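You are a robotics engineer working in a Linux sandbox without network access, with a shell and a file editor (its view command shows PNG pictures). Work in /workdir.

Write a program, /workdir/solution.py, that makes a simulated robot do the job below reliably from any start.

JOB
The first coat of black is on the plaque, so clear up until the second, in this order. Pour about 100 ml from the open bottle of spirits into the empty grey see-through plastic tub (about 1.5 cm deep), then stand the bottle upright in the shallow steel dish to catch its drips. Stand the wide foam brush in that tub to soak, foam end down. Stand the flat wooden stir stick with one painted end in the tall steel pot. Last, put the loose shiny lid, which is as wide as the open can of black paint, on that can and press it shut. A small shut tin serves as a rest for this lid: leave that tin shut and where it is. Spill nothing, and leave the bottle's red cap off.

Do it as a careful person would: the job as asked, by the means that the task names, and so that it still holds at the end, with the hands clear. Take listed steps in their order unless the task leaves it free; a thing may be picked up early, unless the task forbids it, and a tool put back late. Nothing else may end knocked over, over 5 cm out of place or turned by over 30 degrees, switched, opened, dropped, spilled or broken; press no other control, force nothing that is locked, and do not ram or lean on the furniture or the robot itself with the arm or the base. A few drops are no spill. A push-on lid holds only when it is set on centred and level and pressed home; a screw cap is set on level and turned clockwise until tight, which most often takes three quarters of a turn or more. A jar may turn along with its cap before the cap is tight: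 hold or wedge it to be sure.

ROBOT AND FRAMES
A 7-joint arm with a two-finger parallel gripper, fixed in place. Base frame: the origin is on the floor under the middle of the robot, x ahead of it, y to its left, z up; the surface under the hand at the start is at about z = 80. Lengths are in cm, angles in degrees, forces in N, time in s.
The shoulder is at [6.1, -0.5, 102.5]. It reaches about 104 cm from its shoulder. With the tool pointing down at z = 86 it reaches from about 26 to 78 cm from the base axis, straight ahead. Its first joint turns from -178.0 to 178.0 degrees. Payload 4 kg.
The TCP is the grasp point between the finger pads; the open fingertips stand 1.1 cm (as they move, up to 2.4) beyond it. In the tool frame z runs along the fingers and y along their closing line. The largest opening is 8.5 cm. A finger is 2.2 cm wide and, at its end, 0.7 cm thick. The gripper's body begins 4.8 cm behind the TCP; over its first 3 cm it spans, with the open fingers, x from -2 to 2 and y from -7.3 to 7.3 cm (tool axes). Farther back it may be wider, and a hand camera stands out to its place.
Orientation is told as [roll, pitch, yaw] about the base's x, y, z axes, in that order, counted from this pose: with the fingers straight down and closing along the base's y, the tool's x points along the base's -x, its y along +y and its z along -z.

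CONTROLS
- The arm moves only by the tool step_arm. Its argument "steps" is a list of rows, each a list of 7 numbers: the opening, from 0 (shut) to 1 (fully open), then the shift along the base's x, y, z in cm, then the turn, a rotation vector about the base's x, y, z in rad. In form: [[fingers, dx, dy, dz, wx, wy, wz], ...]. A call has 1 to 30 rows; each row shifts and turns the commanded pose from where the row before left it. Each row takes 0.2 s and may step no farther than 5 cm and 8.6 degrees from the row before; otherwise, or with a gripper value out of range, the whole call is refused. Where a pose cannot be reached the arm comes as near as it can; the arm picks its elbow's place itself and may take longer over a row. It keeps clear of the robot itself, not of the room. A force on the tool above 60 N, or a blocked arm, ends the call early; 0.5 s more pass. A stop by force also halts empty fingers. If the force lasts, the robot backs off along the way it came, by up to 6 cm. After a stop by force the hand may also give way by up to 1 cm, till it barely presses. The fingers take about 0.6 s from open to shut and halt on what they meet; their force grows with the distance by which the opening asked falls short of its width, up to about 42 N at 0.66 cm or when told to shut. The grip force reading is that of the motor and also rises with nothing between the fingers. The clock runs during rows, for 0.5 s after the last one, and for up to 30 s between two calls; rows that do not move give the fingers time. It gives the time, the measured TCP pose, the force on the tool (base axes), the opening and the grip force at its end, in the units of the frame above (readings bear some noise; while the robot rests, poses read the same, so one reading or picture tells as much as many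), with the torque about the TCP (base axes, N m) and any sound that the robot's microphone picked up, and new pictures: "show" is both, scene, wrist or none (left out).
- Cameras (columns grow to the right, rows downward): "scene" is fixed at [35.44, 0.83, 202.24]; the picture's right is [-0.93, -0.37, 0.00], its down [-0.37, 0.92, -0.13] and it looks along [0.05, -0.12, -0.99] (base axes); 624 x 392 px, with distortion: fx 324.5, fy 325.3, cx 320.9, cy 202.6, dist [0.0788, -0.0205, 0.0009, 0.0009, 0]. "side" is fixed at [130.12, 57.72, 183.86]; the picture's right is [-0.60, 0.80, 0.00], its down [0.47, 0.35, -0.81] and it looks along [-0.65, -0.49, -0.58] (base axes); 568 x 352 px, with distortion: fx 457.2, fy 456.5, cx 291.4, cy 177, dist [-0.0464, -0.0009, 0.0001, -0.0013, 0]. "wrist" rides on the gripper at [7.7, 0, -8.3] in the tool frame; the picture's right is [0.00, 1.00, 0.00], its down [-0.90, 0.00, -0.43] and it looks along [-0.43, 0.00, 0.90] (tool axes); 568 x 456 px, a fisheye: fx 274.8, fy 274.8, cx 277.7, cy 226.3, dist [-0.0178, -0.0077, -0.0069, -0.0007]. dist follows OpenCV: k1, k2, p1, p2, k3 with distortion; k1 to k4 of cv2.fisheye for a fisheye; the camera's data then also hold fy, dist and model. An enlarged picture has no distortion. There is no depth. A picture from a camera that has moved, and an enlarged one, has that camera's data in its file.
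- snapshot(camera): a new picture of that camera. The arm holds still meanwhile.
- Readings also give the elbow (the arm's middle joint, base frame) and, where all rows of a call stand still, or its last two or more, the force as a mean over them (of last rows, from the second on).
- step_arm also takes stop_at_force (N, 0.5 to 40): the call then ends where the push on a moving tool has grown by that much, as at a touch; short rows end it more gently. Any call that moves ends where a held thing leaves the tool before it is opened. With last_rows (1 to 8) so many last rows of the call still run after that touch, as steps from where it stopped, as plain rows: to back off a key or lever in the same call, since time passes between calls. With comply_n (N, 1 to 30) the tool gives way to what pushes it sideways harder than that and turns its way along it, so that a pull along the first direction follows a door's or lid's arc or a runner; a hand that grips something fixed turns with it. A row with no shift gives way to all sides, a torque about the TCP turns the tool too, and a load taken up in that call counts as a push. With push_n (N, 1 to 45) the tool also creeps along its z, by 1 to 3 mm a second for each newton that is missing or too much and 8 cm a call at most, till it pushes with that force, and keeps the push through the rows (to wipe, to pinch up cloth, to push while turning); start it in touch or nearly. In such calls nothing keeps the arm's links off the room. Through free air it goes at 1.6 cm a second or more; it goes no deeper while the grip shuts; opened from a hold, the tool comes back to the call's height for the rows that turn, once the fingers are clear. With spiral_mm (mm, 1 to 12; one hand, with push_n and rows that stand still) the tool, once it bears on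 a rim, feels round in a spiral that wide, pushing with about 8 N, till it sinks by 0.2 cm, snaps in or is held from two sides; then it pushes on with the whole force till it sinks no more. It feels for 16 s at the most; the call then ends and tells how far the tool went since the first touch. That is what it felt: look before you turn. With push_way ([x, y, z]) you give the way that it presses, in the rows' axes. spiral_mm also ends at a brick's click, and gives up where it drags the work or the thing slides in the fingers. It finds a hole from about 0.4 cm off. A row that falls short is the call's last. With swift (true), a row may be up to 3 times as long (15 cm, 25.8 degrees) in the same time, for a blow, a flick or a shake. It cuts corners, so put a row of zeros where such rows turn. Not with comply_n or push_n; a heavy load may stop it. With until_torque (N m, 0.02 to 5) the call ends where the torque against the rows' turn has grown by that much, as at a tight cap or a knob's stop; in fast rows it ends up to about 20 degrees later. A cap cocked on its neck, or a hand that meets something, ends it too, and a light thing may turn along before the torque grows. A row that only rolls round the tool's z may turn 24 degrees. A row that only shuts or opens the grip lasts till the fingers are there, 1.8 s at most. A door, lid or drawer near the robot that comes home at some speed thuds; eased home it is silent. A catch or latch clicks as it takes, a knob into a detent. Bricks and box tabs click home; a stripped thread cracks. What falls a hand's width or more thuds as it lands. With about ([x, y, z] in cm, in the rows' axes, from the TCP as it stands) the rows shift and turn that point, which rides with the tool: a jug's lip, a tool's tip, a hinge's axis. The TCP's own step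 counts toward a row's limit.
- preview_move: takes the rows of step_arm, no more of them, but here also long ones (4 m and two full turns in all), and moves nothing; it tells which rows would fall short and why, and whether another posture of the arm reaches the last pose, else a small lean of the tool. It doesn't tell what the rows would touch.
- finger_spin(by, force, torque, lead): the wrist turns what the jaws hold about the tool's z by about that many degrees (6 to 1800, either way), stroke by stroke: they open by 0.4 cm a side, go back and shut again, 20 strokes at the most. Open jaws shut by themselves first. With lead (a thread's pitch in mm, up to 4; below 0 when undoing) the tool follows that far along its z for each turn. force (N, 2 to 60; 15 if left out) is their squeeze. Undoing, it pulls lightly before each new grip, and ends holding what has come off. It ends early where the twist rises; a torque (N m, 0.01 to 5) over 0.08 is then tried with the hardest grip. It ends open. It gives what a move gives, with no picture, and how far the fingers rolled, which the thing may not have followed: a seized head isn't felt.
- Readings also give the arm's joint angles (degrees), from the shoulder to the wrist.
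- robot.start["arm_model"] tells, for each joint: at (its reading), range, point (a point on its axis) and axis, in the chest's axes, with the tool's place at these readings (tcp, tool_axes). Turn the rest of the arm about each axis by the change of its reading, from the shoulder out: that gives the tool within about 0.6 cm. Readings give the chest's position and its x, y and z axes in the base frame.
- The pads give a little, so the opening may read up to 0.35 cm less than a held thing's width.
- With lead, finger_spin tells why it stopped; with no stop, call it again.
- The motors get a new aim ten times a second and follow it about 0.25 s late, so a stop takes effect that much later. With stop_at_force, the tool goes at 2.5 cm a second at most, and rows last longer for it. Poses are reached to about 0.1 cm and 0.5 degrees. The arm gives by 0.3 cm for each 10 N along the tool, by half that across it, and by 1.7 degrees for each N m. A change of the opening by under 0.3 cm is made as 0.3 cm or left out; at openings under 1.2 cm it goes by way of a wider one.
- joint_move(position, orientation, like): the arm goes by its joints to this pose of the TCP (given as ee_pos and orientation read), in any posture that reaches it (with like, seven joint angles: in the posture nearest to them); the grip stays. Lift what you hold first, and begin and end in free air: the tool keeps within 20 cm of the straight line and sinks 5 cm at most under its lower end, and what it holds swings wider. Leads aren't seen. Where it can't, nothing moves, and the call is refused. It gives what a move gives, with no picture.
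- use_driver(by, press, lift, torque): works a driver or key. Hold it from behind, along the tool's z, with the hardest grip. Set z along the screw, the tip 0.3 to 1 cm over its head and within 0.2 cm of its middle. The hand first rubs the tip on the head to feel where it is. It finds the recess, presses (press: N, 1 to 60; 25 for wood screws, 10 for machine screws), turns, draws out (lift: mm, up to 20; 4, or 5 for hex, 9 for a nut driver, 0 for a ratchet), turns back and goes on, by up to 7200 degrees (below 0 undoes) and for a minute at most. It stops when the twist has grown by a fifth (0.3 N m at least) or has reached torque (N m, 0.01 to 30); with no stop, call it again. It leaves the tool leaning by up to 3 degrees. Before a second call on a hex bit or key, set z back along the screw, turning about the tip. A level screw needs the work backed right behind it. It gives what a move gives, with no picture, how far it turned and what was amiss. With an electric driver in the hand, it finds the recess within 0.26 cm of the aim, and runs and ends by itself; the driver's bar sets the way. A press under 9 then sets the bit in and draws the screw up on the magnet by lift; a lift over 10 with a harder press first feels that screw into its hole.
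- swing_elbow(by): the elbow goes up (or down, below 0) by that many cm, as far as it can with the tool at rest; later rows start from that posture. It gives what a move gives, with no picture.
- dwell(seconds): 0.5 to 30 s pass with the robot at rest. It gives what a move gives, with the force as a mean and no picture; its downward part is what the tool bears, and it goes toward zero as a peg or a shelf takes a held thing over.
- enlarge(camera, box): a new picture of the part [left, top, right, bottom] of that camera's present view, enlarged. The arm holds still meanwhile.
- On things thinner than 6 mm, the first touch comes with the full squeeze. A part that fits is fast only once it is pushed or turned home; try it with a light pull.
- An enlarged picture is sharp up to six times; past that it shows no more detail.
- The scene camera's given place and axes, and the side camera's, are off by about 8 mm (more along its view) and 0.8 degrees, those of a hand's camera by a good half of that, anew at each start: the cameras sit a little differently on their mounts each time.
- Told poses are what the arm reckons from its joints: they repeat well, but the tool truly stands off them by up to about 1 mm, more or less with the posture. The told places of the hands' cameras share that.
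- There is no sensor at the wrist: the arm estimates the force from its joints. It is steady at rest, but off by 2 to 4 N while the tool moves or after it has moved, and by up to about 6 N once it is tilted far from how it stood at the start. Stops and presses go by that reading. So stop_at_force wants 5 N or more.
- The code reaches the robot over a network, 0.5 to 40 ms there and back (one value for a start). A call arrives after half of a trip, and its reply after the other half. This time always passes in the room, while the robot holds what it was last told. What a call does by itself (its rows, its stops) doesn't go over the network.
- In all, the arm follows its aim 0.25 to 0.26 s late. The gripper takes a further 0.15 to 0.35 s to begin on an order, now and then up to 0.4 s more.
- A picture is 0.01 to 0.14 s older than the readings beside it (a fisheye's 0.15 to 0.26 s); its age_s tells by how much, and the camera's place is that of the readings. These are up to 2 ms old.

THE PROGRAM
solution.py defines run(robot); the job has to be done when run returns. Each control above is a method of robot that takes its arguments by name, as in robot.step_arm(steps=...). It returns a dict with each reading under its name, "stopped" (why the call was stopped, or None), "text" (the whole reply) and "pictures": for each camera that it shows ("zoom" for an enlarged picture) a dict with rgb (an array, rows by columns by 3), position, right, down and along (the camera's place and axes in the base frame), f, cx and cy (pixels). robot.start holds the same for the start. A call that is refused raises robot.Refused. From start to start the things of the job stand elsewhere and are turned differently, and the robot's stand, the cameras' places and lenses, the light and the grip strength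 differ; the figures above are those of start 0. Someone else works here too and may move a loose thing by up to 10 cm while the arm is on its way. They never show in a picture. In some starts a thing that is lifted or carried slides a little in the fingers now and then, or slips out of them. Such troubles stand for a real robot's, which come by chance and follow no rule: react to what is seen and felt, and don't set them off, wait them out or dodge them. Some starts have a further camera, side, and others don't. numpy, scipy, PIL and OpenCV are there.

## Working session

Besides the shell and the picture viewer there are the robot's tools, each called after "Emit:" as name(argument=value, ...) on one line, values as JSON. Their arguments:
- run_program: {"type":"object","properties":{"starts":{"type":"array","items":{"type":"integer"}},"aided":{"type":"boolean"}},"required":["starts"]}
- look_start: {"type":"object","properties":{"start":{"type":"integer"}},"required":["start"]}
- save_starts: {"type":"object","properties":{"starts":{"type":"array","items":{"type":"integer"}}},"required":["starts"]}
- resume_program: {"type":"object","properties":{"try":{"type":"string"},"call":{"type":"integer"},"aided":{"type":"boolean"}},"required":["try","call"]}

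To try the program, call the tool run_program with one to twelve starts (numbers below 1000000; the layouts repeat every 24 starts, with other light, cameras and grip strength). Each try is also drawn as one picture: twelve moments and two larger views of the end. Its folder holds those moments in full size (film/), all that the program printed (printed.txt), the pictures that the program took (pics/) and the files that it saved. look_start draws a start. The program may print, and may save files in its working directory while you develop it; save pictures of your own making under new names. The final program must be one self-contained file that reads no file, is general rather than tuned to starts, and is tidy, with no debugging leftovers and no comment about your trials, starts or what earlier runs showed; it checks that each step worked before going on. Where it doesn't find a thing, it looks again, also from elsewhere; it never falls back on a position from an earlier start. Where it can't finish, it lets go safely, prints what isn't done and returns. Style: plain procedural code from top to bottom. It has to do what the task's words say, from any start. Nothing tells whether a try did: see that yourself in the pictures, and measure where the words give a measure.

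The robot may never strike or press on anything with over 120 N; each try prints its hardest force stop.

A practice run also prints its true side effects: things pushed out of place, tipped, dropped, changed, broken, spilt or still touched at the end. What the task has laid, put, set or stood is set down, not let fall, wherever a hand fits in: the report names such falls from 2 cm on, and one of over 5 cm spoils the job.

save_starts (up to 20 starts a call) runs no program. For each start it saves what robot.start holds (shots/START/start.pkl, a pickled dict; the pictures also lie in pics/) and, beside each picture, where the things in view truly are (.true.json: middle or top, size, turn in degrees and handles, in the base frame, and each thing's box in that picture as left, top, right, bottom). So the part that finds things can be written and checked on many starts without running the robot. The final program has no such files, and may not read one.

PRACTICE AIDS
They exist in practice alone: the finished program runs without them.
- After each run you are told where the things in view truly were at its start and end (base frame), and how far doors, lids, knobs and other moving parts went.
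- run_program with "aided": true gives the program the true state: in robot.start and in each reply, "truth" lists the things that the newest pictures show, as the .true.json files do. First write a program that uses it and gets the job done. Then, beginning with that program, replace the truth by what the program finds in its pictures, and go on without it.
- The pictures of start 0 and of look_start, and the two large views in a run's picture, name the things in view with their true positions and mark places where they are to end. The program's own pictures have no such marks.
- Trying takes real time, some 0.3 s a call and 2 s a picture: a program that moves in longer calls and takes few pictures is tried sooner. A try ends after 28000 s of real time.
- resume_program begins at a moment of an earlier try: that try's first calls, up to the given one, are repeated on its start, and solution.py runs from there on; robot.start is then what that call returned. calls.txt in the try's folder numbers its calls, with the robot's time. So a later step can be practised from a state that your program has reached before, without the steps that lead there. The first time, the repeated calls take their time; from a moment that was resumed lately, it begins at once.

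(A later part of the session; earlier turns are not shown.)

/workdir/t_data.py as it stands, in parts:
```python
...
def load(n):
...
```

```bash
cd /workdir && cat src/c_4long.py src/c_5held.py; cat sum.sh; ls runs | tail -30
```

```text
# ---------------------------------------------------------------- seeing the brush and the stick

# Along each, from its middle: where the bare wood begins and ends, and where the black part ends;
# half the width of the wood and of the black part; the height and the rise (cm per cm) as it lies.
BARS = {"brush": {"from": -9.2, "to": 5.3, "tip": 11.8, "half": 0.55, "broad": 3.7, "height": 0.8, "rise": 0.03},
        "stick": {"from": -15.0, "to": 6.5, "tip": 15.0, "half": 1.3, "broad": 1.3, "height": 0.3, "rise": 0.0}}


def standing_parts():
    return [np.vstack([ring(things[name], radius, at, 12) for at in (0, height)])
            for name, (radius, height) in BULK.items() if name in things and name != "cap"]


def table_maps(views, middle, half):
    """Maps of the table's pale wood, warm colours, black and any wood, as the views show it together."""
    grid, total, weights = plane(middle, half, COARSE, 0.5), 0.0, 1e-3
    for view in views:
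        colour, shown = sampled(masked(view, standing_parts()), grid)
        rays = eye_of(view) - grid
        distance = np.linalg.norm(rays, axis=2)
        weight = (shown * np.minimum(view["f"] * rays[..., 2] / distance ** 2, 6.0) ** 2)[..., None]
        kinds = [tint(colour, "pale wood"), tint(colour, "warm"), between(colour.max(2), 0.6, 0.35), tint(colour, "wood")]
        total, weights = total + weight * np.dstack(kinds), weights + weight
    return (total / weights).astype(np.float32)


def bar_search(maps, name, middle):
    """The best score, middle and direction for the brush or stick lying on the table."""
    bar = BARS[name]
    spots = np.argwhere(cv2.blur(maps[..., 0], (2, 2)) - 0.5 * cv2.blur(maps[..., 1], (21, 21)) > 0.25)[:, ::-1]
    if not len(spots):
        return 0.0, None, None
    spots = spots[::len(spots) // 5000 + 1].astype(np.float32)
    centre = (bar["from"] + bar["to"]) / 2
    wood, black = np.linspace(bar["from"] + 0.5, bar["to"] - 0.5, 12), np.linspace(bar["to"] + 1, bar["tip"] - 1, 4)
    inner, outer = bar["half"] - 0.5, bar["half"] + 0.8
    probes = [[(s, t) for s in lengths for t in widths] for lengths, widths in (
        (wood, (-inner, inner)), (wood, (outer,)), (wood, (-outer,)),
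        (black, (0.7 - bar["broad"], bar["broad"] - 0.7)), ((bar["from"] - 1, bar["to"] + 1), (-inner, inner)))]
    best = 0.0, None, None
    for heading in range(0, 360, 3):
        axes = np.array([level(heading), level(heading + 90)])[:, :2]
        inside, left, right, tip, ends = (
            cv2.remap(maps, spots[:, None] + ((np.array(part) - [centre, 0]) @ axes / COARSE).astype(np.float32),
                      None, cv2.INTER_LINEAR).mean(1) for part in probes)
        scores = (inside[:, 0] - np.maximum(left[:, 1], right[:, 1]) - 0.3 * ends[:, 0]) * (0.3 + 0.7 * tip[:, 2])
        if scores.max() > best[0]:
            place = middle + (spots[scores.argmax()] - len(maps) // 2) * COARSE - centre * axes[0]
            best = float(scores.max()), point(place, bar["height"]), unit(level(heading) + bar["rise"] * UP)
    return best


def bar_scores(view, wood, name, middles, alongs, flat):
    """For each pose of the brush or stick: how well its wood stands out in a view, and how much shows."""
    bar = BARS[name]
    across = np.cross(alongs, flat if name == "stick" else eye_of(view) - middles)
    across /= np.linalg.norm(across, axis=1, keepdims=True)
    edges = [(s, side * bar["half"], 0, side) for s in np.linspace(bar["from"] + 0.6, bar["to"] - 0.6, 12)
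             for side in (-1, 1)]
    edges += [(bar[end], t * bar["half"], way, 0) for end, way in (("from", -1), ("to", 1)) for t in (-0.4, 0, 0.4)]
    edges = np.array(edges)
    probes = edges[:, :2] + np.array([[-0.12, -0.3, -0.5], [0.12, 0.3, 0.5]])[..., None, None] * edges[:, 2:]
    points = middles[:, None] + probes.reshape(-1, 2) @ np.stack([alongs, across], 1)
    values, shown = (part.reshape(len(middles), 2, -1) for part in sampled(dict(view, colour=wood), points))
    shown = shown.all(1)
    return ((values[:, 0] - values[:, 1]) * shown).mean(1), shown.mean(1)


def best_amounts(scores, count):
    """The best score of a row of amounts, each usually within 1 or so, and that row."""
    chance = np.random.default_rng(0)
    mean, spread = np.zeros(count), np.eye(count)
    for _ in range(12):
        amounts = chance.multivariate_normal(mean, spread, 400)
        found = scores(amounts)
        best = np.argsort(0.002 * (amounts ** 2).sum(1) - found)[:40]
        mean, spread = amounts[best].mean(0), 1.5 * np.cov(amounts[best].T)
    return float(found[best].mean()), mean


def bar_fit(views, name, middle, along, moves, flat=UP):
    """Fit the pose of the brush or stick to the views. Gives the score, the middle and the direction.

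    Each row of moves is a way in which it may be off: a shift of its middle and one of its direction.
    """
    views = [view for view in views
             if bar_scores(view, view["clear"], name, middle[None], along[None], flat)[1][0] > 0.25]
    if not views:
        return 0.0, middle, along
    woods = [tint(view["colour"], "pale wood") for view in views]
    weights = [min(view["f"] / np.linalg.norm(eye_of(view) - middle), 15.0) for view in views]

    def posed(amounts):
        changes = amounts @ moves
        alongs = along + changes[:, 3:]
        return middle + changes[:, :3], alongs / np.linalg.norm(alongs, axis=1, keepdims=True)

    def scores(amounts):
        found, shown = sum(weight * np.array(bar_scores(view, wood, name, *posed(amounts), flat))
                           for view, wood, weight in zip(views, woods, weights))
        return found / np.maximum(shown, 0.5 * sum(weights))

    score, amounts = best_amounts(scores, len(moves))
    return score, *(part[0] for part in posed(amounts[None]))


def free_moves(along, across, slide, aside, swing, heave, tilt):
    """Moves for bar_fit: shifts along, across and square to both, and turns to the last two sides."""
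    square, none = np.cross(along, across), np.zeros(3)
    return np.array([np.concatenate(pair) for pair in (
        (slide * along, none), (aside * across, none), (none, swing * across),
        (heave * square, none), (none, tilt * square))])


def boards_in(maps, middle):
    """Low cylinders that cover the boards and plaques in the table's maps."""
    wide = cv2.morphologyEx((maps[..., 3] > 0.5).astype(np.uint8), cv2.MORPH_CLOSE, np.ones((5, 5), np.uint8))
    depth = ndimage.distance_transform_edt(ndimage.binary_fill_holes(wide)) * COARSE
    grid, cylinders = plane(middle, len(maps) // 2 * COARSE, COARSE, 0)[..., :2], []
    depth[np.linalg.norm(grid - arm["shoulder"][:2], axis=2) > 85] = 0
    while depth.max() > 2.0 and len(cylinders) < 10:
        centre, radius = grid.reshape(-1, 2)[depth.argmax()], depth.max()
        cylinders.append((*centre, radius + 0.5, TABLE + 4.0))
        depth[np.linalg.norm(grid - centre, axis=2) < radius + 0.5] = 0
    return cylinders


# ---------------------------------------------------------------- seeing the bottle in the hand, and the liquid

def grip_height(view, last):
    """How high on the bottle the fingers are, by its label's top and its neck's ring; None if these don't show."""
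    red, _, blue = cv2.split(view["colour"])
    marks = np.dstack([between((blue - red) / (blue + 0.1), 0.08, 0.5), tint(view["colour"], "red")])
    (label, top, _), _, (neck, collar, _), _ = CIRCLES["bottle"]
    circles = [(label, top + way * step) for way in (-1, 1) for step in (0.06, 0.2, 0.6)] + [(neck, collar)]
    probes = np.vstack([ring((0, 0), radius, height - top - TABLE, 36) for radius, height in circles])
    upright = arm["pose"][1] @ aimed(0, BOTTLE_DIP).T

    def scores(amounts):
        leans = Rotation.from_rotvec(np.outer(0.04 * amounts[:, 3], [0, 1, 0])).as_matrix()
        points = probes @ leans + (amounts[:, None, :3] * [0.3, 0.1, 2.0] + (top - last) * UP)
        pixels = project(view, arm["pose"][0] + points @ upright.T).astype(np.float32)
        values = cv2.remap(marks, pixels, None, cv2.INTER_LINEAR).reshape(len(amounts), 7, -1, 2).mean(2)
        return (values[:, :3, 0] - values[:, 3:6, 0]).mean(1) + 0.2 * values[:, 6, 1]

    score, amounts = best_amounts(scores, 4)
    print("  hold", round(score, 2), amounts * [0.3, 0.1, -2, 2.3] + [0, 0, last, 0])  # DEV
    return last - 2.0 * amounts[2] if score > 0.15 else None


def liquid_line(view, expected):
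    """The height of the liquid's dark line on the tub's far wall, near the one expected; None if it doesn't show."""
    place, sights = pinned([view], "tub", things["tub"], 0.8)
    radius, rim, _ = CIRCLES["tub"][0]
    eye, heights = eye_of(view), np.arange(0.5, 4.5, 0.03)
    wall = np.array([point(place, 0) + (radius - 0.2) * level(heading_of(place - eye[:2]) + angle) for angle in range(-50, 51)])
    wall = wall + heights[:, None, None] * UP
    colour, shown = sampled(view, wall)
    mouth = wall + (eye - wall) * (TABLE + rim - wall[..., 2:]) / (eye[2] - wall[..., 2:])
    shown &= np.linalg.norm(mouth[..., :2] - place, axis=2) < radius - 0.4
    steps = ndimage.gaussian_filter(np.log(colour.mean(2) + 0.05), (2, 3), order=(1, 0))
    strength = (np.tanh(steps / 0.015) * shown).sum(1).clip(0) / np.maximum(shown.sum(1), 40)
    best = np.argmax(strength * np.exp(-((heights - expected - 0.15) / 1.3) ** 2))
    if not sights or strength[best] < 0.3:
        return None
    return float(np.average(heights, weights=strength ** 3 * (np.abs(heights - heights[best]) < 0.6)))
for d in "$@"; do echo "== $d"; grep -v "^  pour\|^plan\|^  hold\|peeked\|^{\|^done\|^bottle stands\|^in hand\|^lowered" $d/out.txt | sed 's/array//g; s/  */ /g; s/\([0-9]\.[0-9][0-9]\)[0-9]*/\1/g; s/^stands \([a-z]*\) \([0-9.]*\).*tip/\1 \2/' | cut -c1-130 | uniq -c | sed 's/^ *1 //' | tr '\n' '|'; echo; done
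023_start65
023_start66
023_start67
024_start48
024_start50
024_start51
024_start52
024_start53
024_start54
024_start55
024_start56
025_start48
025_start52
025_start53
025_start55
025_start56
025_start57
026_start55
027_start50
027_start57
027_start58
027_start59
027_start60
027_start61
027_start62
027_start63
027_start64
027_start65
027_start66
027_start68
```

```bash
cd /workdir && sh sum.sh runs/027*; ls runs/027_start68; cat runs/027_start68/out.txt | grep -v "^  pour" | tail -30
```

```text
== runs/027_start50
poured 102 fill 366 line 1.37|poured 102 fill 349 line 1.49|poured 103 fill 336 line 1.63|Trying to stand the brush in the tub: the arm refuses a change of posture.|brush 0.76 [-2.08 -2.4 0.66]|stick 0.75 [-0.25 3.42 0.85]|lid in hand [([-0.1 , 0.04]), ([ 0.1 , -0.09])]|can at press [0.03 0.01]|press 0.03 19 snap [ 0.02 0.01 -0.15] [-4.6, 2.9, 18.1]|All done.|
== runs/027_start57
poured 102 fill 389 line None|brush 0.44 [-2.45 -0.6 0.78]|stick 0.82 [3.35 1.09 0.86]|lid in hand [([ 0.05, -0.11]), ([ 0.04, -0.03])]|can at press [ 0.01 -0.01]|press 0.05 19 snap [ 0. 0.01 -0.1 ] [-4.3, 6.2, 18.6]|All done.|
== runs/027_start58
poured 101 fill 332 line 2.01|brush 0.52 [-1.66 -2.17 1.23]|stick 0.93 [-0.17 -0.4 0.68]|lid in hand [([-0.48, -0.04]), ([-0.02, -0. ])]|can at press [ 0.08 -0.02]|press 0.02 19 snap [ 0.03 0.03 -0.13] [-6.2, -1.3, 19.2]|All done.|
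== runs/027_start59
poured 104 fill 285 line 1.78|brush 0.8 [-3.09 -0.97 1.12]|stick 0.69 [-1. -0.5 0.65]|lid in hand [([0.25, 0.15]), ([-0.02, 0.07])]|can at press [ 0.02 -0.03]|press 0.15 19 snap [ 0.1 -0.12 -0.03] [-4.1, 3.7, 17.5]|All done.|
== runs/027_start60
poured 104 fill 375 line 1.66|Trying to stand the brush in the tub: a move ended early (stopped in row 5: the held thing left the tool; the commanded pose is no|brush 0.72 [-1.56 -0.41 0.63]|stick 0.81 [2.76 1.15 0.33]|lid in hand [([-0.04, 0.29]), ([0. , 0.1])]|can at press [ 0.01 -0.02]|press -0.09 19 snap [ 0.01 -0.03 -0.27] [-5.6, 4.7, 17.6]|All done.|
== runs/027_start61
poured 102 fill 339 line None|Trying to stand the brush in the tub: a move ended early (stopped in row 5: the held thing left the tool; the commanded pose is no|brush 0.77 [-2.81 -0.61 0.85]|stick 0.56 [2.25 2.33 0.69]|lid in hand [([-0. , 0.02]), ([-0.14, 0.06])]|can at press [ 0.01 -0. ]|press 0.08 19 snap [ 0.03 -0.05 -0.1 ] [-3.1, 4.5, 18.2]|All done.|
== runs/027_start62
poured 102 fill 304 line None|brush 0.35 [-5.35 0.2 0.27]|Trying to stand the stick in the pot: a move ended early (stopped in row 8: the held thing left the tool; the commanded pose is no|Trying to stand the stick in the pot: a change of posture ended early (the held thing left the tool; the commanded pose is now the|stick 0.44 [2.24 2.54 0.77]|lid in hand [([0.12, 0.08]), ([ 0.15, -0.02])]|can at press [0.01 0.02]|press 0.02 19 snap [ 0.1 -0.16 -0.15] [-2.3, 2.0, 16.8]|All done.|
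== runs/027_start63
poured 104 fill 323 line 1.85|brush 0.83 [0.18 0.07 0.76]|stick 0.76 [2.25 2.31 0.59]|lid in hand [([0.01, 0.35]), ([0.04, 0.14])]|can at press [-0. 0.01]|press 0.02 19 snap [ 0.11 -0.13 -0.18] [-5.0, 2.6, 17.4]|All done.|
== runs/027_start64
poured 102 fill 368 line 1.82|brush 0.68 [-3.09 -0.54 0.87]|stick 0.44 [3.03 1.47 0.58]|lid in hand [([-0.03, 0.14]), ([-0.14, 0.09])]|can at press [ 0.01 -0. ]|press 0.03 19 snap [ 0.05 -0.05 -0.16] [-4.6, 5.2, 17.7]|All done.|
== runs/027_start65
poured 103 fill 316 line 1.32|poured 102 fill 300 line 1.45|poured 105 fill 285 line 1.68|brush 0.62 [-2.78 -0.11 0.77]|Trying to stand the stick in the pot: the stick has slipped from the fingers.|      7 Trying to stand the stick in the pot: the stick is not to be seen.|Not done: stand the stick in the pot; shut the can.|
== runs/027_start66
poured 102 fill 342 line 1.75|brush 0.44 [ 0.31 0.1 -0.48]|stick 0.63 [1.71 3.22 0.88]|lid in hand [([0.18, 0.18]), ([0.03, 0.1 ])]|can at press [ 0.02 -0.01]|press -0.03 19 snap [-0.01 0. -0.2 ] [-6.2, 1.9, 18.6]|All done.|
== runs/027_start68
poured 105 fill 296 line 1.94|brush 0.36 [ 2.82 3.25 -0.36]|Trying to stand the stick in the pot: a change of posture ended early (the held thing left the tool; the commanded pose is now the|      7 Trying to stand the stick in the pot: the stick is not to be seen.|Not done: stand the stick in the pot; shut the can.|
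calls.txt
film
film.png
out.txt
pics
printed.txt
solution.py
spy.txt
state_118.pkl
state_135.pkl
state_177.pkl
state_20.pkl
state_204.pkl
state_260.pkl
state_314.pkl
state_367.pkl
state_420.pkl
state_473.pkl
state_527.pkl
state_581.pkl
in hand brush 0.6 {'middle': array([ 3.22, -0.02,  2.  ]), 'along': array([ 0.98, -0.  ,  0.2 ])} [ 3.37 -0.05  1.39] [0.99 0.02 0.14]
lowered brush 0.43
plan rise 0.2 idx 2 0.0s
stands brush 0.36 [59.53 -2.61 87.9 ] [ 0.42  0.58 -0.7 ] tip [ 2.82  3.25 -0.36]
done stand the brush in the tub 226.8
plan take the stick 0.7 idx 0 0.0s
plan stand the stick 2.0 idx 35 0.1s
Trying to stand the stick in the pot: a change of posture ended early (the held thing left the tool; the commanded pose is now the measured one).
plan look from nearby 2.5 idx 261 0.1s
peeked [52.86 22.2  80.31]
Trying to stand the stick in the pot: the stick is not to be seen.
plan look from nearby 2.4 idx 225 0.1s
peeked [52.86 22.2  80.31]
Trying to stand the stick in the pot: the stick is not to be seen.
plan look from nearby 2.4 idx 225 0.1s
peeked [52.86 22.2  80.31]
Trying to stand the stick in the pot: the stick is not to be seen.
plan look from nearby 2.4 idx 225 0.1s
peeked [52.86 22.2  80.31]
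Trying to stand the stick in the pot: the stick is not to be seen.
plan look from nearby 2.4 idx 225 0.1s
peeked [52.86 22.2  80.31]
Trying to stand the stick in the pot: the stick is not to be seen.
plan look from nearby 2.4 idx 225 0.1s
peeked [52.86 22.2  80.31]
Trying to stand the stick in the pot: the stick is not to be seen.
plan look from nearby 2.4 idx 225 0.1s
peeked [52.86 22.2  80.31]
Trying to stand the stick in the pot: the stick is not to be seen.
Not done: stand the stick in the pot; shut the can.
```

```bash
cd /workdir && for s in 60 61 62 65 68; do echo "== $s"; awk '/^# grip \(.(brush|stick)/{p=14} p>0{print; p--}' runs/027_start$s/spy.txt | grep -v "^#.*plan\|snapshot\|enlarge" | sed 's/F=\[[^]]*\]//; s/q=\[[^]]*\]//' | cut -c1-150 | awk '/^# grip/{n=0} n<9{print; n++}'; done | head -120
```

```text
== 60
# grip ('brush',)
149 step_arm t=186.7 p=[30.33, -50.58, 82.53] o=[0.0, 35.0, 6.3]  gap=1.08 g=42.6   
150 step_arm t=188.1 p=[30.29, -50.57, 90.06] o=[0.1, 35.0, 6.3]  gap=0.0 g=31.9  stopped in row 5: the held thing left the tool; the commanded pose i
# recover 
151 dwell t=189.1 p=[30.3, -50.56, 90.04] o=[0.0, 35.0, 6.3]  gap=0.0 g=32.0   
152 step_arm t=190.0 p=[30.34, -50.56, 96.05] o=[0.0, 34.9, 6.3]  gap=0.0 g=32.4   
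# stand_long ('brush',)
# approach ('brush',)
# find ('brush',)
# grip ('brush',)
171 step_arm t=211.9 p=[30.82, -50.34, 82.51] o=[0.0, 35.0, 7.1]  gap=1.08 g=42.7   
172 step_arm t=214.0 p=[30.83, -50.32, 96.81] o=[0.1, 34.9, 7.2]  gap=1.08 g=42.4   
173 joint_move t=217.3 p=[22.4, -64.88, 117.04] o=[-56.0, 65.7, -23.8]  gap=1.08 g=42.8   
174 joint_move t=220.3 p=[28.25, -66.45, 142.71] o=[-156.0, 53.8, -103.9]  gap=1.08 g=42.6   
175 joint_move t=223.4 p=[45.27, -55.57, 157.59] o=[171.1, 14.0, -117.8]  gap=1.08 g=42.8   
176 joint_move t=226.4 p=[63.07, -41.02, 152.83] o=[148.8, -29.0, -114.3]  gap=1.08 g=43.4   
177 joint_move t=229.5 p=[70.29, -33.74, 133.03] o=[97.7, -67.1, -74.5]  gap=1.08 g=42.8   
178 joint_move t=232.6 p=[62.72, -38.92, 112.59] o=[-0.2, -48.8, 15.0]  gap=1.08 g=42.8   
# grip ('stick',)
214 step_arm t=274.8 p=[44.39, -33.3, 82.34] o=[0.0, 0.0, -115.5]  gap=2.68 g=25.2   
215 step_arm t=276.9 p=[44.36, -33.26, 96.52] o=[0.0, 0.0, -116.0]  gap=2.68 g=24.7   
216 joint_move t=279.6 p=[21.54, -53.9, 112.09] o=[1.9, -39.5, -133.6]  gap=2.68 g=24.6   
217 joint_move t=282.3 p=[-2.36, -57.15, 138.91] o=[55.7, -72.2, 155.8]  gap=2.68 g=24.6   
218 joint_move t=283.9 p=[-0.02, -62.48, 116.25] o=[-0.4, -78.0, -149.7]  gap=2.68 g=24.7   
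219 dwell t=284.9 p=[-0.03, -62.47, 116.29] o=[-0.3, -78.0, -149.8]  gap=2.68 g=24.7   
225 step_arm t=286.4 p=[-0.07, -62.36, 113.06] o=[-1.9, -78.9, -148.2]  gap=2.68 g=25.1   
226 step_arm t=292.6 p=[-0.08, -62.32, 99.44] o=[-1.8, -78.9, -148.3]  gap=2.68 g=25.1   
== 61
# grip ('brush',)
151 step_arm t=193.0 p=[44.42, -46.35, 82.64] o=[0.1, 35.0, 59.7]  gap=1.09 g=23.9   
152 step_arm t=194.3 p=[44.32, -46.36, 90.12] o=[0.1, 35.0, 59.7]  gap=0.0 g=16.7  stopped in row 5: the held thing left the tool; the commanded pose 
# recover 
153 dwell t=195.4 p=[44.32, -46.36, 90.12] o=[0.1, 35.0, 59.7]  gap=0.0 g=16.7   
154 step_arm t=197.5 p=[44.3, -46.36, 104.1] o=[0.0, 34.9, 59.7]  gap=0.0 g=16.2   
# stand_long ('brush',)
# approach ('brush',)
# find ('brush',)
# grip ('brush',)
173 step_arm t=217.6 p=[44.64, -45.91, 82.64] o=[0.0, 35.0, 59.1]  gap=1.09 g=24.0   
174 step_arm t=219.7 p=[44.63, -45.93, 96.68] o=[0.1, 34.9, 59.1]  gap=1.09 g=23.7   
175 joint_move t=223.3 p=[42.92, -63.21, 121.79] o=[54.7, 82.1, 128.6]  gap=1.09 g=23.4   
176 joint_move t=226.7 p=[52.47, -59.3, 146.7] o=[147.1, 38.5, -127.7]  gap=1.09 g=23.8   
177 joint_move t=230.2 p=[66.32, -42.5, 151.93] o=[141.0, -14.3, -118.3]  gap=1.09 g=23.7   
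178 joint_move t=233.6 p=[72.44, -30.99, 135.01] o=[107.3, -62.9, -87.0]  gap=1.09 g=24.5   
179 joint_move t=237.1 p=[62.73, -36.4, 112.61] o=[-0.3, -48.7, 15.4]  gap=1.09 g=23.3   
180 dwell t=238.1 p=[62.74, -36.41, 112.6] o=[-0.3, -48.8, 15.4]  gap=1.09 g=23.8   
# grip ('stick',)
216 step_arm t=283.2 p=[51.59, -20.53, 82.39] o=[0.0, 0.0, 45.2]  gap=2.69 g=13.7   
217 step_arm t=285.6 p=[51.6, -20.47, 96.5] o=[0.0, 0.0, 44.7]  gap=2.69 g=14.3   
218 joint_move t=290.6 p=[33.35, -42.74, 108.5] o=[37.0, 11.9, 132.6]  gap=2.69 g=13.8   
219 joint_move t=295.8 p=[15.21, -52.96, 131.4] o=[65.7, -63.4, 161.6]  gap=2.69 g=13.7   
220 joint_move t=297.1 p=[14.46, -52.17, 116.3] o=[-0.7, -77.7, -134.3]  gap=2.69 g=14.1   
221 dwell t=298.1 p=[14.45, -52.19, 116.32] o=[-0.2, -77.7, -134.8]  gap=2.69 g=14.4   
227 step_arm t=299.7 p=[14.32, -52.22, 113.18] o=[-0.5, -77.8, -134.4]  gap=2.69 g=14.0   
228 step_arm t=305.8 p=[14.36, -52.22, 99.46] o=[-0.2, -77.8, -134.8]  gap=2.69 g=14.8   
== 62
# grip ('brush',)
156 step_arm t=195.2 p=[41.9, -48.01, 82.42] o=[0.1, 0.1, 154.2]  gap=1.09 g=20.9   
157 step_arm t=197.3 p=[41.88, -48.06, 96.54] o=[-0.2, -0.1, 154.7]  gap=1.09 g=20.8   
158 joint_move t=200.3 p=[46.53, -65.42, 112.12] o=[32.1, 39.3, 152.7]  gap=1.09 g=20.8   
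159 joint_move t=203.2 p=[57.89, -59.69, 134.8] o=[80.8, 70.0, -144.1]  gap=1.09 g=21.1   
160 joint_move t=207.3 p=[63.31, -31.85, 143.05] o=[113.5, 72.0, -67.5]  gap=1.09 g=20.6   
161 joint_move t=208.9 p=[65.2, -34.14, 112.09] o=[-1.5, 83.4, 178.7]  gap=1.09 g=21.1   
162 dwell t=209.9 p=[65.19, -34.15, 112.12] o=[-1.1, 83.3, 179.1]  gap=1.09 g=20.7   
168 step_arm t=211.8 p=[65.15, -34.16, 109.04] o=[-1.2, 83.4, 179.1]  gap=1.09 g=20.5   
# grip ('stick',)
198 step_arm t=252.8 p=[53.37, -23.96, 82.39] o=[-0.1, 0.0, 29.1]  gap=2.69 g=9.7   
199 step_arm t=254.9 p=[53.35, -23.95, 96.56] o=[-0.1, 0.0, 29.1]  gap=2.16 g=0.1  stopped in row 8: the held thing left the tool; the commanded pose 
# recover 
200 dwell t=255.9 p=[53.35, -23.95, 96.54] o=[-0.1, 0.0, 29.1]  gap=2.16 g=0.1   
# stand_long ('stick',)
# approach ('stick',)
# find ('stick',)
201 dwell t=256.9 p=[53.35, -23.95, 96.55] o=[-0.1, 0.0, 29.1]  gap=2.16 g=0.0   
# grip ('stick',)
219 step_arm t=273.8 p=[53.95, -25.07, 82.4] o=[0.0, 0.0, 23.6]  gap=2.72 g=10.4   
220 step_arm t=275.9 p=[53.92, -25.02, 96.57] o=[0.0, 0.1, 23.6]  gap=2.72 g=10.4   
221 joint_move t=280.0 p=[38.91, -35.76, 103.25] o=[24.1, 11.9, 92.8]  gap=2.16 g=0.1  the held thing left the tool; the commanded pose is now the mea
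# recover 
222 dwell t=281.0 p=[38.95, -35.75, 103.01] o=[24.1, 11.7, 92.7]  gap=2.16 g=0.0   
# stand_long ('stick',)
# approach ('stick',)
# find ('stick',)
# grip ('stick',)
241 step_arm t=300.5 p=[37.9, -27.13, 82.37] o=[-0.1, 0.1, 84.5]  gap=2.69 g=10.0   
242 step_arm t=302.6 p=[37.81, -27.14, 96.5] o=[0.2, -0.3, 84.5]  gap=2.69 g=9.9   
243 joint_move t=306.4 p=[23.16, -39.72, 110.07] o=[36.5, -7.8, 151.6]  gap=2.69 g=9.4   
244 joint_move t=310.2 p=[11.4, -45.07, 134.79] o=[58.5, -65.8, 168.6]  gap=2.69 g=9.9   
245 joint_move t=311.7 p=[8.42, -42.45, 124.12] o=[0.4, -77.8, -135.4]  gap=2.69 g=9.8   
246 dwell t=312.7 p=[8.45, -42.45, 124.1] o=[0.7, -77.8, -135.7]  gap=2.69 g=10.1   
252 step_arm t=314.2 p=[8.59, -42.52, 121.12] o=[-3.9, -78.7, -131.2]  gap=2.69 g=9.8   
253 step_arm t=320.7 p=[8.48, -42.51, 107.57] o=[-3.3, -78.7, -131.8]  gap=2.69 g=10.7  stopped in row 28: the force on the tool changed by as much as
== 65
# grip ('brush',)
223 step_arm t=274.0 p=[47.24, -53.83, 82.45] o=[-0.1, -0.2, 10.9]  gap=1.07 g=23.0   
224 step_arm t=276.3 p=[47.3, -53.9, 96.52] o=[0.2, -0.1, 10.3]  gap=1.07 g=23.0   
225 joint_move t=279.9 p=[56.4, -39.95, 115.91] o=[-10.5, -48.9, 34.7]  gap=1.07 g=22.8   
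226 joint_move t=283.0 p=[52.66, -35.72, 139.35] o=[-97.2, -67.8, 95.9]  gap=1.07 g=23.0   
227 joint_move t=284.8 p=[52.37, -35.09, 110.56] o=[-0.3, -82.5, 0.4]  gap=1.07 g=22.9   
228 dwell t=285.8 p=[52.37, -35.09, 110.57] o=[-0.7, -82.5, 0.8]  gap=1.07 g=22.4   
234 step_arm t=287.4 p=[52.27, -35.12, 107.85] o=[-0.8, -79.6, 0.9]  gap=1.07 g=22.5   
235 step_arm t=293.1 p=[52.28, -35.1, 95.36] o=[-0.8, -79.6, 0.8]  gap=1.07 g=22.5   
# grip ('stick',)
262 step_arm t=323.6 p=[50.87, -21.23, 82.39] o=[-0.2, 0.0, 45.0]  gap=2.69 g=13.4   
263 step_arm t=325.7 p=[50.86, -21.21, 96.54] o=[-0.2, 0.0, 45.0]  gap=2.69 g=13.6   
264 joint_move t=327.4 p=[50.24, -20.94, 116.61] o=[-11.3, -4.4, 45.4]  gap=2.69 g=13.8   
265 joint_move t=332.6 p=[20.37, -37.21, 112.33] o=[38.5, 6.0, 121.1]  gap=2.69 g=14.0   
266 joint_move t=338.1 p=[-2.29, -40.49, 120.19] o=[-0.3, -77.5, -150.0]  gap=2.69 g=13.2   
267 dwell t=339.1 p=[-2.28, -40.49, 120.19] o=[-0.2, -77.5, -150.1]  gap=2.69 g=13.3   
273 step_arm t=340.5 p=[-2.31, -40.43, 117.39] o=[-0.3, -74.3, -149.6]  gap=2.69 g=13.9   
274 step_arm t=343.4 p=[-2.27, -40.49, 111.19] o=[0.3, -74.1, -150.2]  gap=2.04 g=0.1  stopped in row 13: the held thing left the tool; the commanded 
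== 68
# grip ('brush',)
157 step_arm t=200.9 p=[53.4, -22.71, 82.7] o=[0.0, 20.0, 138.8]  gap=1.08 g=44.8   
158 step_arm t=203.0 p=[53.42, -22.6, 96.86] o=[0.0, 20.0, 138.7]  gap=1.08 g=44.7   
159 joint_move t=205.9 p=[59.64, -9.56, 109.18] o=[-32.5, -14.4, 93.6]  gap=1.08 g=44.8   
160 joint_move t=208.8 p=[62.82, 1.54, 135.42] o=[-49.7, -67.5, 91.9]  gap=1.08 g=45.0   
161 joint_move t=210.5 p=[62.46, 1.75, 111.64] o=[0.4, -69.5, 44.6]  gap=1.08 g=44.7   
162 dwell t=211.5 p=[62.47, 1.74, 111.69] o=[0.2, -69.5, 44.8]  gap=1.08 g=44.6   
```

View /workdir/runs/027_start68/film.png

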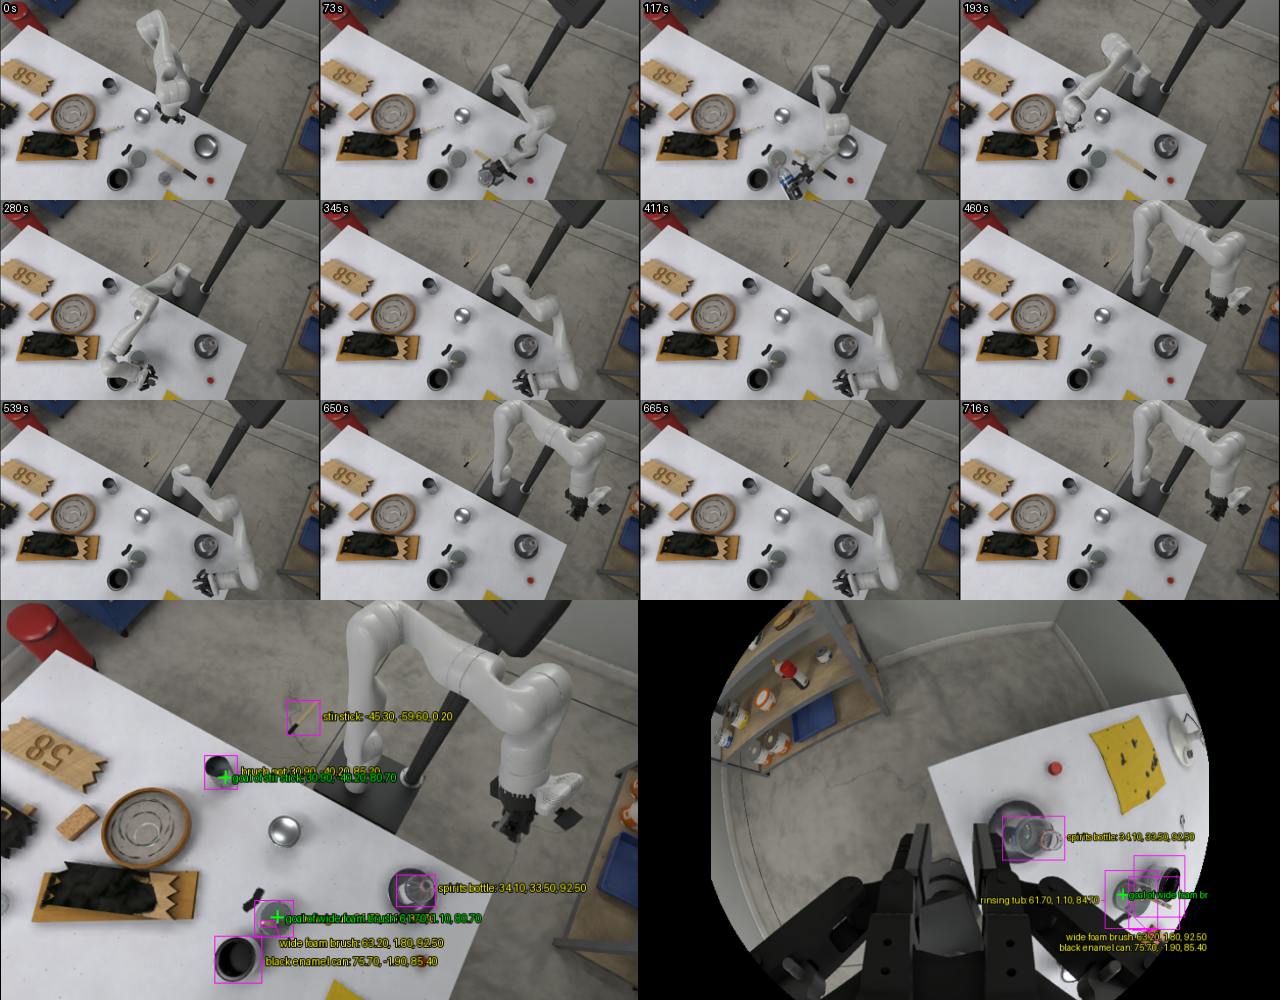

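```bash
cd /workdir && cat t_31.py t_plan.py t_data.py mm.py t_30.py; python -c "
import pickle
s=pickle.load(open('shots/0/start.pkl','rb')); print(s['arm_model']['range'])"; ls shots
```

```text
import dev, pickle, time
from dev import *
def restore(f):
    th,iw,mo,se,sp,a=pickle.load(open(f,'rb'))
    for d,s in ((things,th),(in_way,iw),(mounts,mo),(seen,se),(spirits,sp),(arm,a)): d.clear(); d.update(s)
if __name__=='__main__':
    np.set_printoptions(suppress=True,precision=1,linewidth=160)
    restore('runs/024_start50/state_131.pkl')
    o=plan([partial(long_grips,'brush')],'x',anew=True); print(o['posture'],arm['joints'],arm['range'].T)
    tcp,tool=o['legs'][0]['poses'][0]; g=settle(o['posture'][None],tcp[None],tool[None],6)[0][0]
    t=time.time(); r=posture_route(g,OPEN_FINGERS); print(r,time.time()-t)
    names,cyl=obstacles(); b=leg([],OPEN_FINGERS)['balls'][None]
    for q in (arm['joints'],g):
        print([(n,round(clearances(q[None],b,True,c[None])[0][0],1)) for n,c in zip(names,cyl) if clearances(q[None],b,True,c[None])[0][0]<8])
from why import *
from dev import *
np.set_printoptions(suppress=True,precision=0,linewidth=160)
for n in [0]+list(range(2,24)):
    offline(n); out=f'{n} '; t0=time.time()
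    for name in ('bottle','brush','stick','lid'):
      try:
        if name=='bottle':
            o=plan([bottle_grips,pours,bottle_stands,ways_up],'x',anew=True); out+=f"bottle {o['total']:.1f} | "; things['bottle']=things['dish']
        elif name=='lid':
            o=plan([lid_grips,lid_sets,partial(ways_up,touching=['can'],balls=SHUT_FINGERS)],'x',anew=True); out+=f"lid {o['total']:.1f} {wrapped(heading_of(o['hold'][1][:,2])-bearing(things['lid'])):.0f}"
        else:
            o=plan([partial(long_grips,name)],'x',anew=True)
            out+=f"{name} {o['total']:.1f} dip {np.degrees(np.arcsin(-o['hold'][1][2,2])):.0f} c{o['cost']:.1f} "
            o=plan([partial(long_stands,name),ways_up],'x',held=o['held'],anew=True); out+=f"-> {o['total']:.1f} c{o['cost']:.1f} | "
            in_way[name]=leaning(name,o['heading'])
      except Trouble as e: out+=name+' FAIL | '
    print(out,round(time.time()-t0))
from dev import *
import glob
np.set_printoptions(suppress=True,precision=2,linewidth=170)
DATA={int(f.split('start')[1].split('/')[0]):f for f in sorted(glob.glob('runs/01[78]_start*/meta.pkl'))}
def load(n):
    M=pickle.load(open(DATA[n],'rb')); s=pickle.load(open(DATA[n].replace('meta','start'),'rb'))
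    things.clear(); in_way.clear(); load_model(s); noted(s); arm['aim']=arm['pose']
    tr={}
    for m in M: tr.update(m[3])
    T={}
    for k,t in tr.items():
        if k in NAMES: T[NAMES[k]]=t
    return M,{k:np.array(t.get('centre') or t['top'])[:2] for k,t in T.items()},T
GAPS={'bottle':8.5,'lid':2.6,'brush':4.2,'stick':4.2}
def views_of(M):
    V=[]
    for tag,cam,pic,tr,q,pose,t in M:
        arm['joints']=q; arm['pose']=pose; arm['reply']={'finger_gap':GAPS.get(tag.split('_')[0],8.5)}
        v=as_view(pic,cam); v['tag']=tag; v['truth']=tr; V.append(v)
    return V
def tile(ims,cols,f='/tmp/m.png'):
    H=max(i.shape[0] for i in ims); W=max(i.shape[1] for i in ims)
    ims=[np.pad(i,((0,H-i.shape[0]),(0,W-i.shape[1]),(0,0))) for i in ims]
    while len(ims)%cols: ims.append(ims[0]*0)
    cv2.imwrite(f,np.vstack([np.hstack(ims[i:i+cols]) for i in range(0,len(ims),cols)]))
def u8(c,txt=None):
    im=np.ascontiguousarray((c[...,::-1]*215).clip(0,255).astype(np.uint8))
    if txt: cv2.putText(im,txt,(2,11),0,.38,(0,0,255),1)
    return im
import sys, cv2, numpy as np
# mm.py cols scale files...
cols=int(sys.argv[1]); sc=float(sys.argv[2]); ims=[]
for f in sys.argv[3:]:
    im=cv2.imread(f); im=cv2.resize(im,None,fx=sc,fy=sc,interpolation=cv2.INTER_AREA if sc<1 else cv2.INTER_CUBIC)
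    p=f.split('/'); cv2.putText(im,(p[1] if len(p)>2 else '')+' '+p[-1][:-4],(3,14),0,0.45,(0,255,255),1); ims.append(im)
H=max(i.shape[0] for i in ims); W=max(i.shape[1] for i in ims)
ims=[np.pad(i,((0,H-i.shape[0]),(0,W-i.shape[1]),(0,0))) for i in ims]
while len(ims)%cols: ims.append(ims[0]*0)
cv2.imwrite('/tmp/m.png',np.vstack([np.hstack(ims[i:i+cols]) for i in range(0,len(ims),cols)]))
import sys
from dev import *
# crops around a point from given pictures
def crop(f,P,half,size=400):
    c=loadpic(f); u,v=dproject(c,P); h=half*c['f']/np.linalg.norm(np.array(P)-c['position'])
    M=np.array([[size/2/h,0,size/2-u*size/2/h],[0,size/2/h,size/2-v*size/2/h]])
    im=cv2.warpAffine(c['rgb'][:,:,::-1].copy(),M,(size,size),flags=cv2.INTER_CUBIC); cv2.putText(im,f[-26:],(2,12),0,.45,(0,255,255)); return im
if __name__=='__main__':
    P=eval(sys.argv[1]); half=float(sys.argv[2]); ims=[crop(f,P,half) for f in sys.argv[3:]]
    while len(ims)%4: ims.append(ims[0]*0)
    cv2.imwrite('/tmp/m.png',np.vstack([np.hstack(ims[i:i+4]) for i in range(0,len(ims),4)]))
[[-175.0, 175.0], [-126.0, 126.0], [-175.0, 175.0], [2.0, 145.0], [-175.0, 175.0], [-117.0, 117.0], [-175.0, 175.0]]
0
10
11
12
13
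14
15
16
17
18
19
2
20
21
22
23
24
26
27
28
29
3
30
31
4
5
6
7
8
9
```

```bash
cd /workdir && for d in shots/*; do ls $d/pics | grep -c side.png; done | sort | uniq -c; for d in runs/0[12]*; do ls $d/pics 2>/dev/null | grep -q side || echo "no side $d"; done | head -20; grep -h "^in hand" runs/027*/out.txt | sed "s/array//g; s/'middle'://; s/'along'://; s/  */ /g" | cut -c1-140; grep -c peeked runs/027*/out.txt
```

```text
     30 1
no side runs/010_start24
no side runs/013_start24
no side runs/014_start24
no side runs/015_start24
no side runs/021_start59
no side runs/026_start55
in hand brush 0.63 { ([ 2.75, -0.02, 3.89]), ([0.84, 0. , 0.55])} [3.37 0.01 4.56] [0.8 0.03 0.6 ]
in hand stick 0.45 { ([ 3.99, -0. , 2.02]), ([ 1. , 0. , -0.01])} [3.8 0. 1.86] [ 1. -0. 0.]
in hand brush 0.65 { ([ 2.85, -0.03, 3.81]), ([ 0.85, -0. , 0.52])} [3.16 0.07 4.65] [ 0.87 -0. 0.49]
in hand stick 0.78 { ([4.02, 0.02, 1.97]), ([ 1., -0., -0.])} [ 3.88 -0. 1.73] [ 1. 0. -0.03]
in hand brush 0.69 { ([ 2.97, -0.01, 2.89]), ([0.95, 0. , 0.3 ])} [ 2.38 -0. 2.96] [ 0.94 -0.01 0.35]
in hand stick 0.9 { ([3.99, 0.02, 1.9 ]), ([1., 0., 0.])} [ 3.81 -0.01 1.74] [ 1. 0. -0.02]
in hand brush 0.56 { ([2.58, 0.02, 4.15]), ([0.83, 0. , 0.56])} [2.61 0.02 4.1 ] [0.84 0. 0.54]
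in hand stick 0.54 { ([4. , 0.04, 2.2 ]), ([ 1. , -0. , 0.01])} [3.91 0.03 2.32] [ 1. -0. 0.03]
in hand brush 0.69 { ([2.87, 0.03, 3.74]), ([ 0.84, -0. , 0.54])} [2.34 0.11 3.87] [0.84 0. 0.54]
in hand stick 0.73 { ([3.98, 0. , 2.04]), ([ 1., -0., 0.])} [3.77 0.11 2.02] [ 1. 0.01 -0.01]
in hand brush 0.57 { ([ 2.79, -0. , 3.89]), ([0.85, 0. , 0.53])} [ 2.97 -0.02 4.95] [0.76 0.04 0.65]
in hand stick 0.57 { ([3.99, 0.03, 2.06]), ([1., 0., 0.])} [3.9 0.06 1.95] [ 1. -0. -0.]
in hand brush 0.48 { ([-3.98, 0. , 1.34]), ([-1. , 0. , -0.04])} [-4. -0.06 1.13] [-1. -0.01 0.08]
in hand stick 0.54 { ([11.98, 0.04, 2.03]), ([1., 0., 0.])} [11.99 0.04 1.88] [ 1. 0.01 -0.01]
in hand brush 0.71 { ([3.02, 0.02, 2.81]), ([0.95, 0. , 0.3 ])} [3.46 0.06 3.35] [ 0.95 -0.01 0.32]
in hand stick 0.64 { ([4.02, 0.03, 2. ]), ([ 1., -0., 0.])} [3.91 0.04 1.67] [ 1. 0. -0.01]
in hand brush 0.6 { ([-4.02, -0.02, 1.32]), ([-1. , -0. , -0.05])} [-3.85 0.13 1.61] [-1. 0.01 -0.03]
in hand stick 0.64 { ([11.98, 0.05, 2.17]), ([ 1., 0., -0.])} [11.99 0.08 1.84] [ 1. 0.01 -0.02]
in hand brush 0.53 { ([ 2.45, -0.01, 1.36]), ([ 1. , -0. , -0.03])} [2.67 0.04 1.69] [1. 0. 0.02]
in hand stick 0.6 { ([ 7.95, -0. , 2.04]), ([ 1. , -0. , 0.01])} [8.03 0.04 2.64] [ 1. -0. 0.07]
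in hand brush 0.74 { ([ 2.83, -0.03, 3.87]), ([0.84, 0. , 0.54])} [2.9 0.02 3.17] [0.9 0. 0.44]
in hand stick 0.6 { ([-3.93, -0.03, 1.99]), ([-1., -0., 0.])} [-3.94 -0.02 2.37] [-1. -0. -0.]
in hand brush 0.6 { ([ 3.22, -0.02, 2. ]), ([ 0.98, -0. , 0.2 ])} [ 3.37 -0.05 1.39] [0.99 0.02 0.14]
runs/027_start50/out.txt:3
runs/027_start57/out.txt:1
runs/027_start58/out.txt:2
runs/027_start59/out.txt:1
runs/027_start60/out.txt:1
runs/027_start61/out.txt:1
runs/027_start62/out.txt:1
runs/027_start63/out.txt:1
runs/027_start64/out.txt:1
runs/027_start65/out.txt:10
runs/027_start66/out.txt:1
runs/027_start68/out.txt:8
```

```bash
cd /workdir && cat why.py; cat src/e14.py src/e15.py; ls runs | wc -l; ls runs/027_start50/state*; ls runs/02[45]*/state* | wc -l
```

```text
import dev, numpy as np, re
src=open('dev.py').read()
body=src[src.index('def rehearse'):src.index('def plan(')].replace("    return joints, cost","    WHY.append((room,height,slack,jump,miss,cost))\n    return joints, cost")
dev.WHY=[]; exec(body,dev.__dict__)
def show(k=-1,n=12):
    a=np.array(dev.WHY[k]).T
    print('feasible',np.isfinite(a[:,5]).sum(),'of',len(a),'fails room/height/slack/jump/miss',(a[:,0]<.3).sum(),(a[:,1]<.3).sum(),(a[:,2]<2).sum(),(a[:,3]>50).sum(),(a[:,4]>.3).sum())
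    return a
def trace(q,legs,every=1):
    names,cyl=dev.obstacles(); q=np.array([q],float); k=0
    for part in legs:
        for p,R in part['poses']:
            q,m=dev.settle(q,p[None],R[None],4)
            rs=[(dev.clearances(q,part['balls'][None],np.ones((1,1),bool),cyl[i:i+1])[0][0],n) for i,n in enumerate(names) if n not in part['touching']]
            if k%every==0: print(p,q[0].round(),round(m[0],1),round(min(rs)[0],1),min(rs)[1])
            k+=1
    return q[0]
def run(robot):
    import traceback
    global WANTED
    robot=dev_start(robot); D={'views':[]}
    try:
        arm.update(robot=robot, held=None, opening=1.0, cameras=["wrist"] + [c for c in ("scene", "side") if c in robot.start["pictures"]])
        load_model(robot.start); noted(robot.start); arm["aim"]=arm["pose"]
        survey()
        for k in range(3):
            try: pour(); break
            except Trouble as e: print(e); recover()
        print('final',likely(spirits['poured']))
        stand_bottle()
        for slope in (50,):
            V=peek(point(things['tub'],4),slope); z=past_load([enlarged(V[0],point(things['tub'],4),9)])[0]
            D['views'].append((slope,z)); print(slope,liquid_line(z,.25+likely(spirits['poured'])/70))
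        D.update(things=dict(things),mounts=mounts,seen=SEEN,spirits=spirits,log=[(l[1],l[3]) for l in LOG])
        pickle.dump(D,open('data.pkl','wb'))
        def dumps(*_):
            out=[]
            for h in range(0,360,30):
                for sd in (-1,1):
                    for hh in (25,40):
                      for ax in (0,90,180,270):
                        hold=point(things['tub']+4.9*level(h)[:2],8.5),aimed(h+90*sd,90); up=shifted(hold,hh*UP)
                        tips=[(up[0],turn(level(h+ax),a)@up[1]) for a in range(-10,-111,-10)]
                        out.append({'hold':hold,'up':up,'tips':tips,'legs':[leg([up]+line(up,hold)+line(hold,up)+tips,SHUT_FINGERS,['tub'])]})
            return out
        o=plan([dumps],'dump',anew=True); set_fingers(3); begin(o); move([o['hold']],cm=2); set_fingers(0); move([o['up']],cm=2); move(o['tips'],degrees=4); weight(8)
    except Exception: print(traceback.format_exc()[-1500:])
def dev_pic():
    weight(.5); dzoom('wrist',point(things['can'],11),9)
def run(robot):
    import traceback
    robot=dev_start(robot)
    try:
        arm.update(robot=robot, held=None, opening=1.0, cameras=["wrist"] + [c for c in ("scene", "side") if c in robot.start["pictures"]])
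        load_model(robot.start); noted(robot.start); arm["aim"]=arm["pose"]
        survey()
        for k in range(3):
            try: shut_can(); print('OK'); break
            except Trouble as e:
                print(e); recover()
                if 'snapped' in str(e): break
    except Exception: print(traceback.format_exc()[-1500:])
93
runs/027_start50/state_177.pkl
runs/027_start50/state_193.pkl
runs/027_start50/state_20.pkl
runs/027_start50/state_201.pkl
runs/027_start50/state_242.pkl
runs/027_start50/state_281.pkl
runs/027_start50/state_322.pkl
59
```

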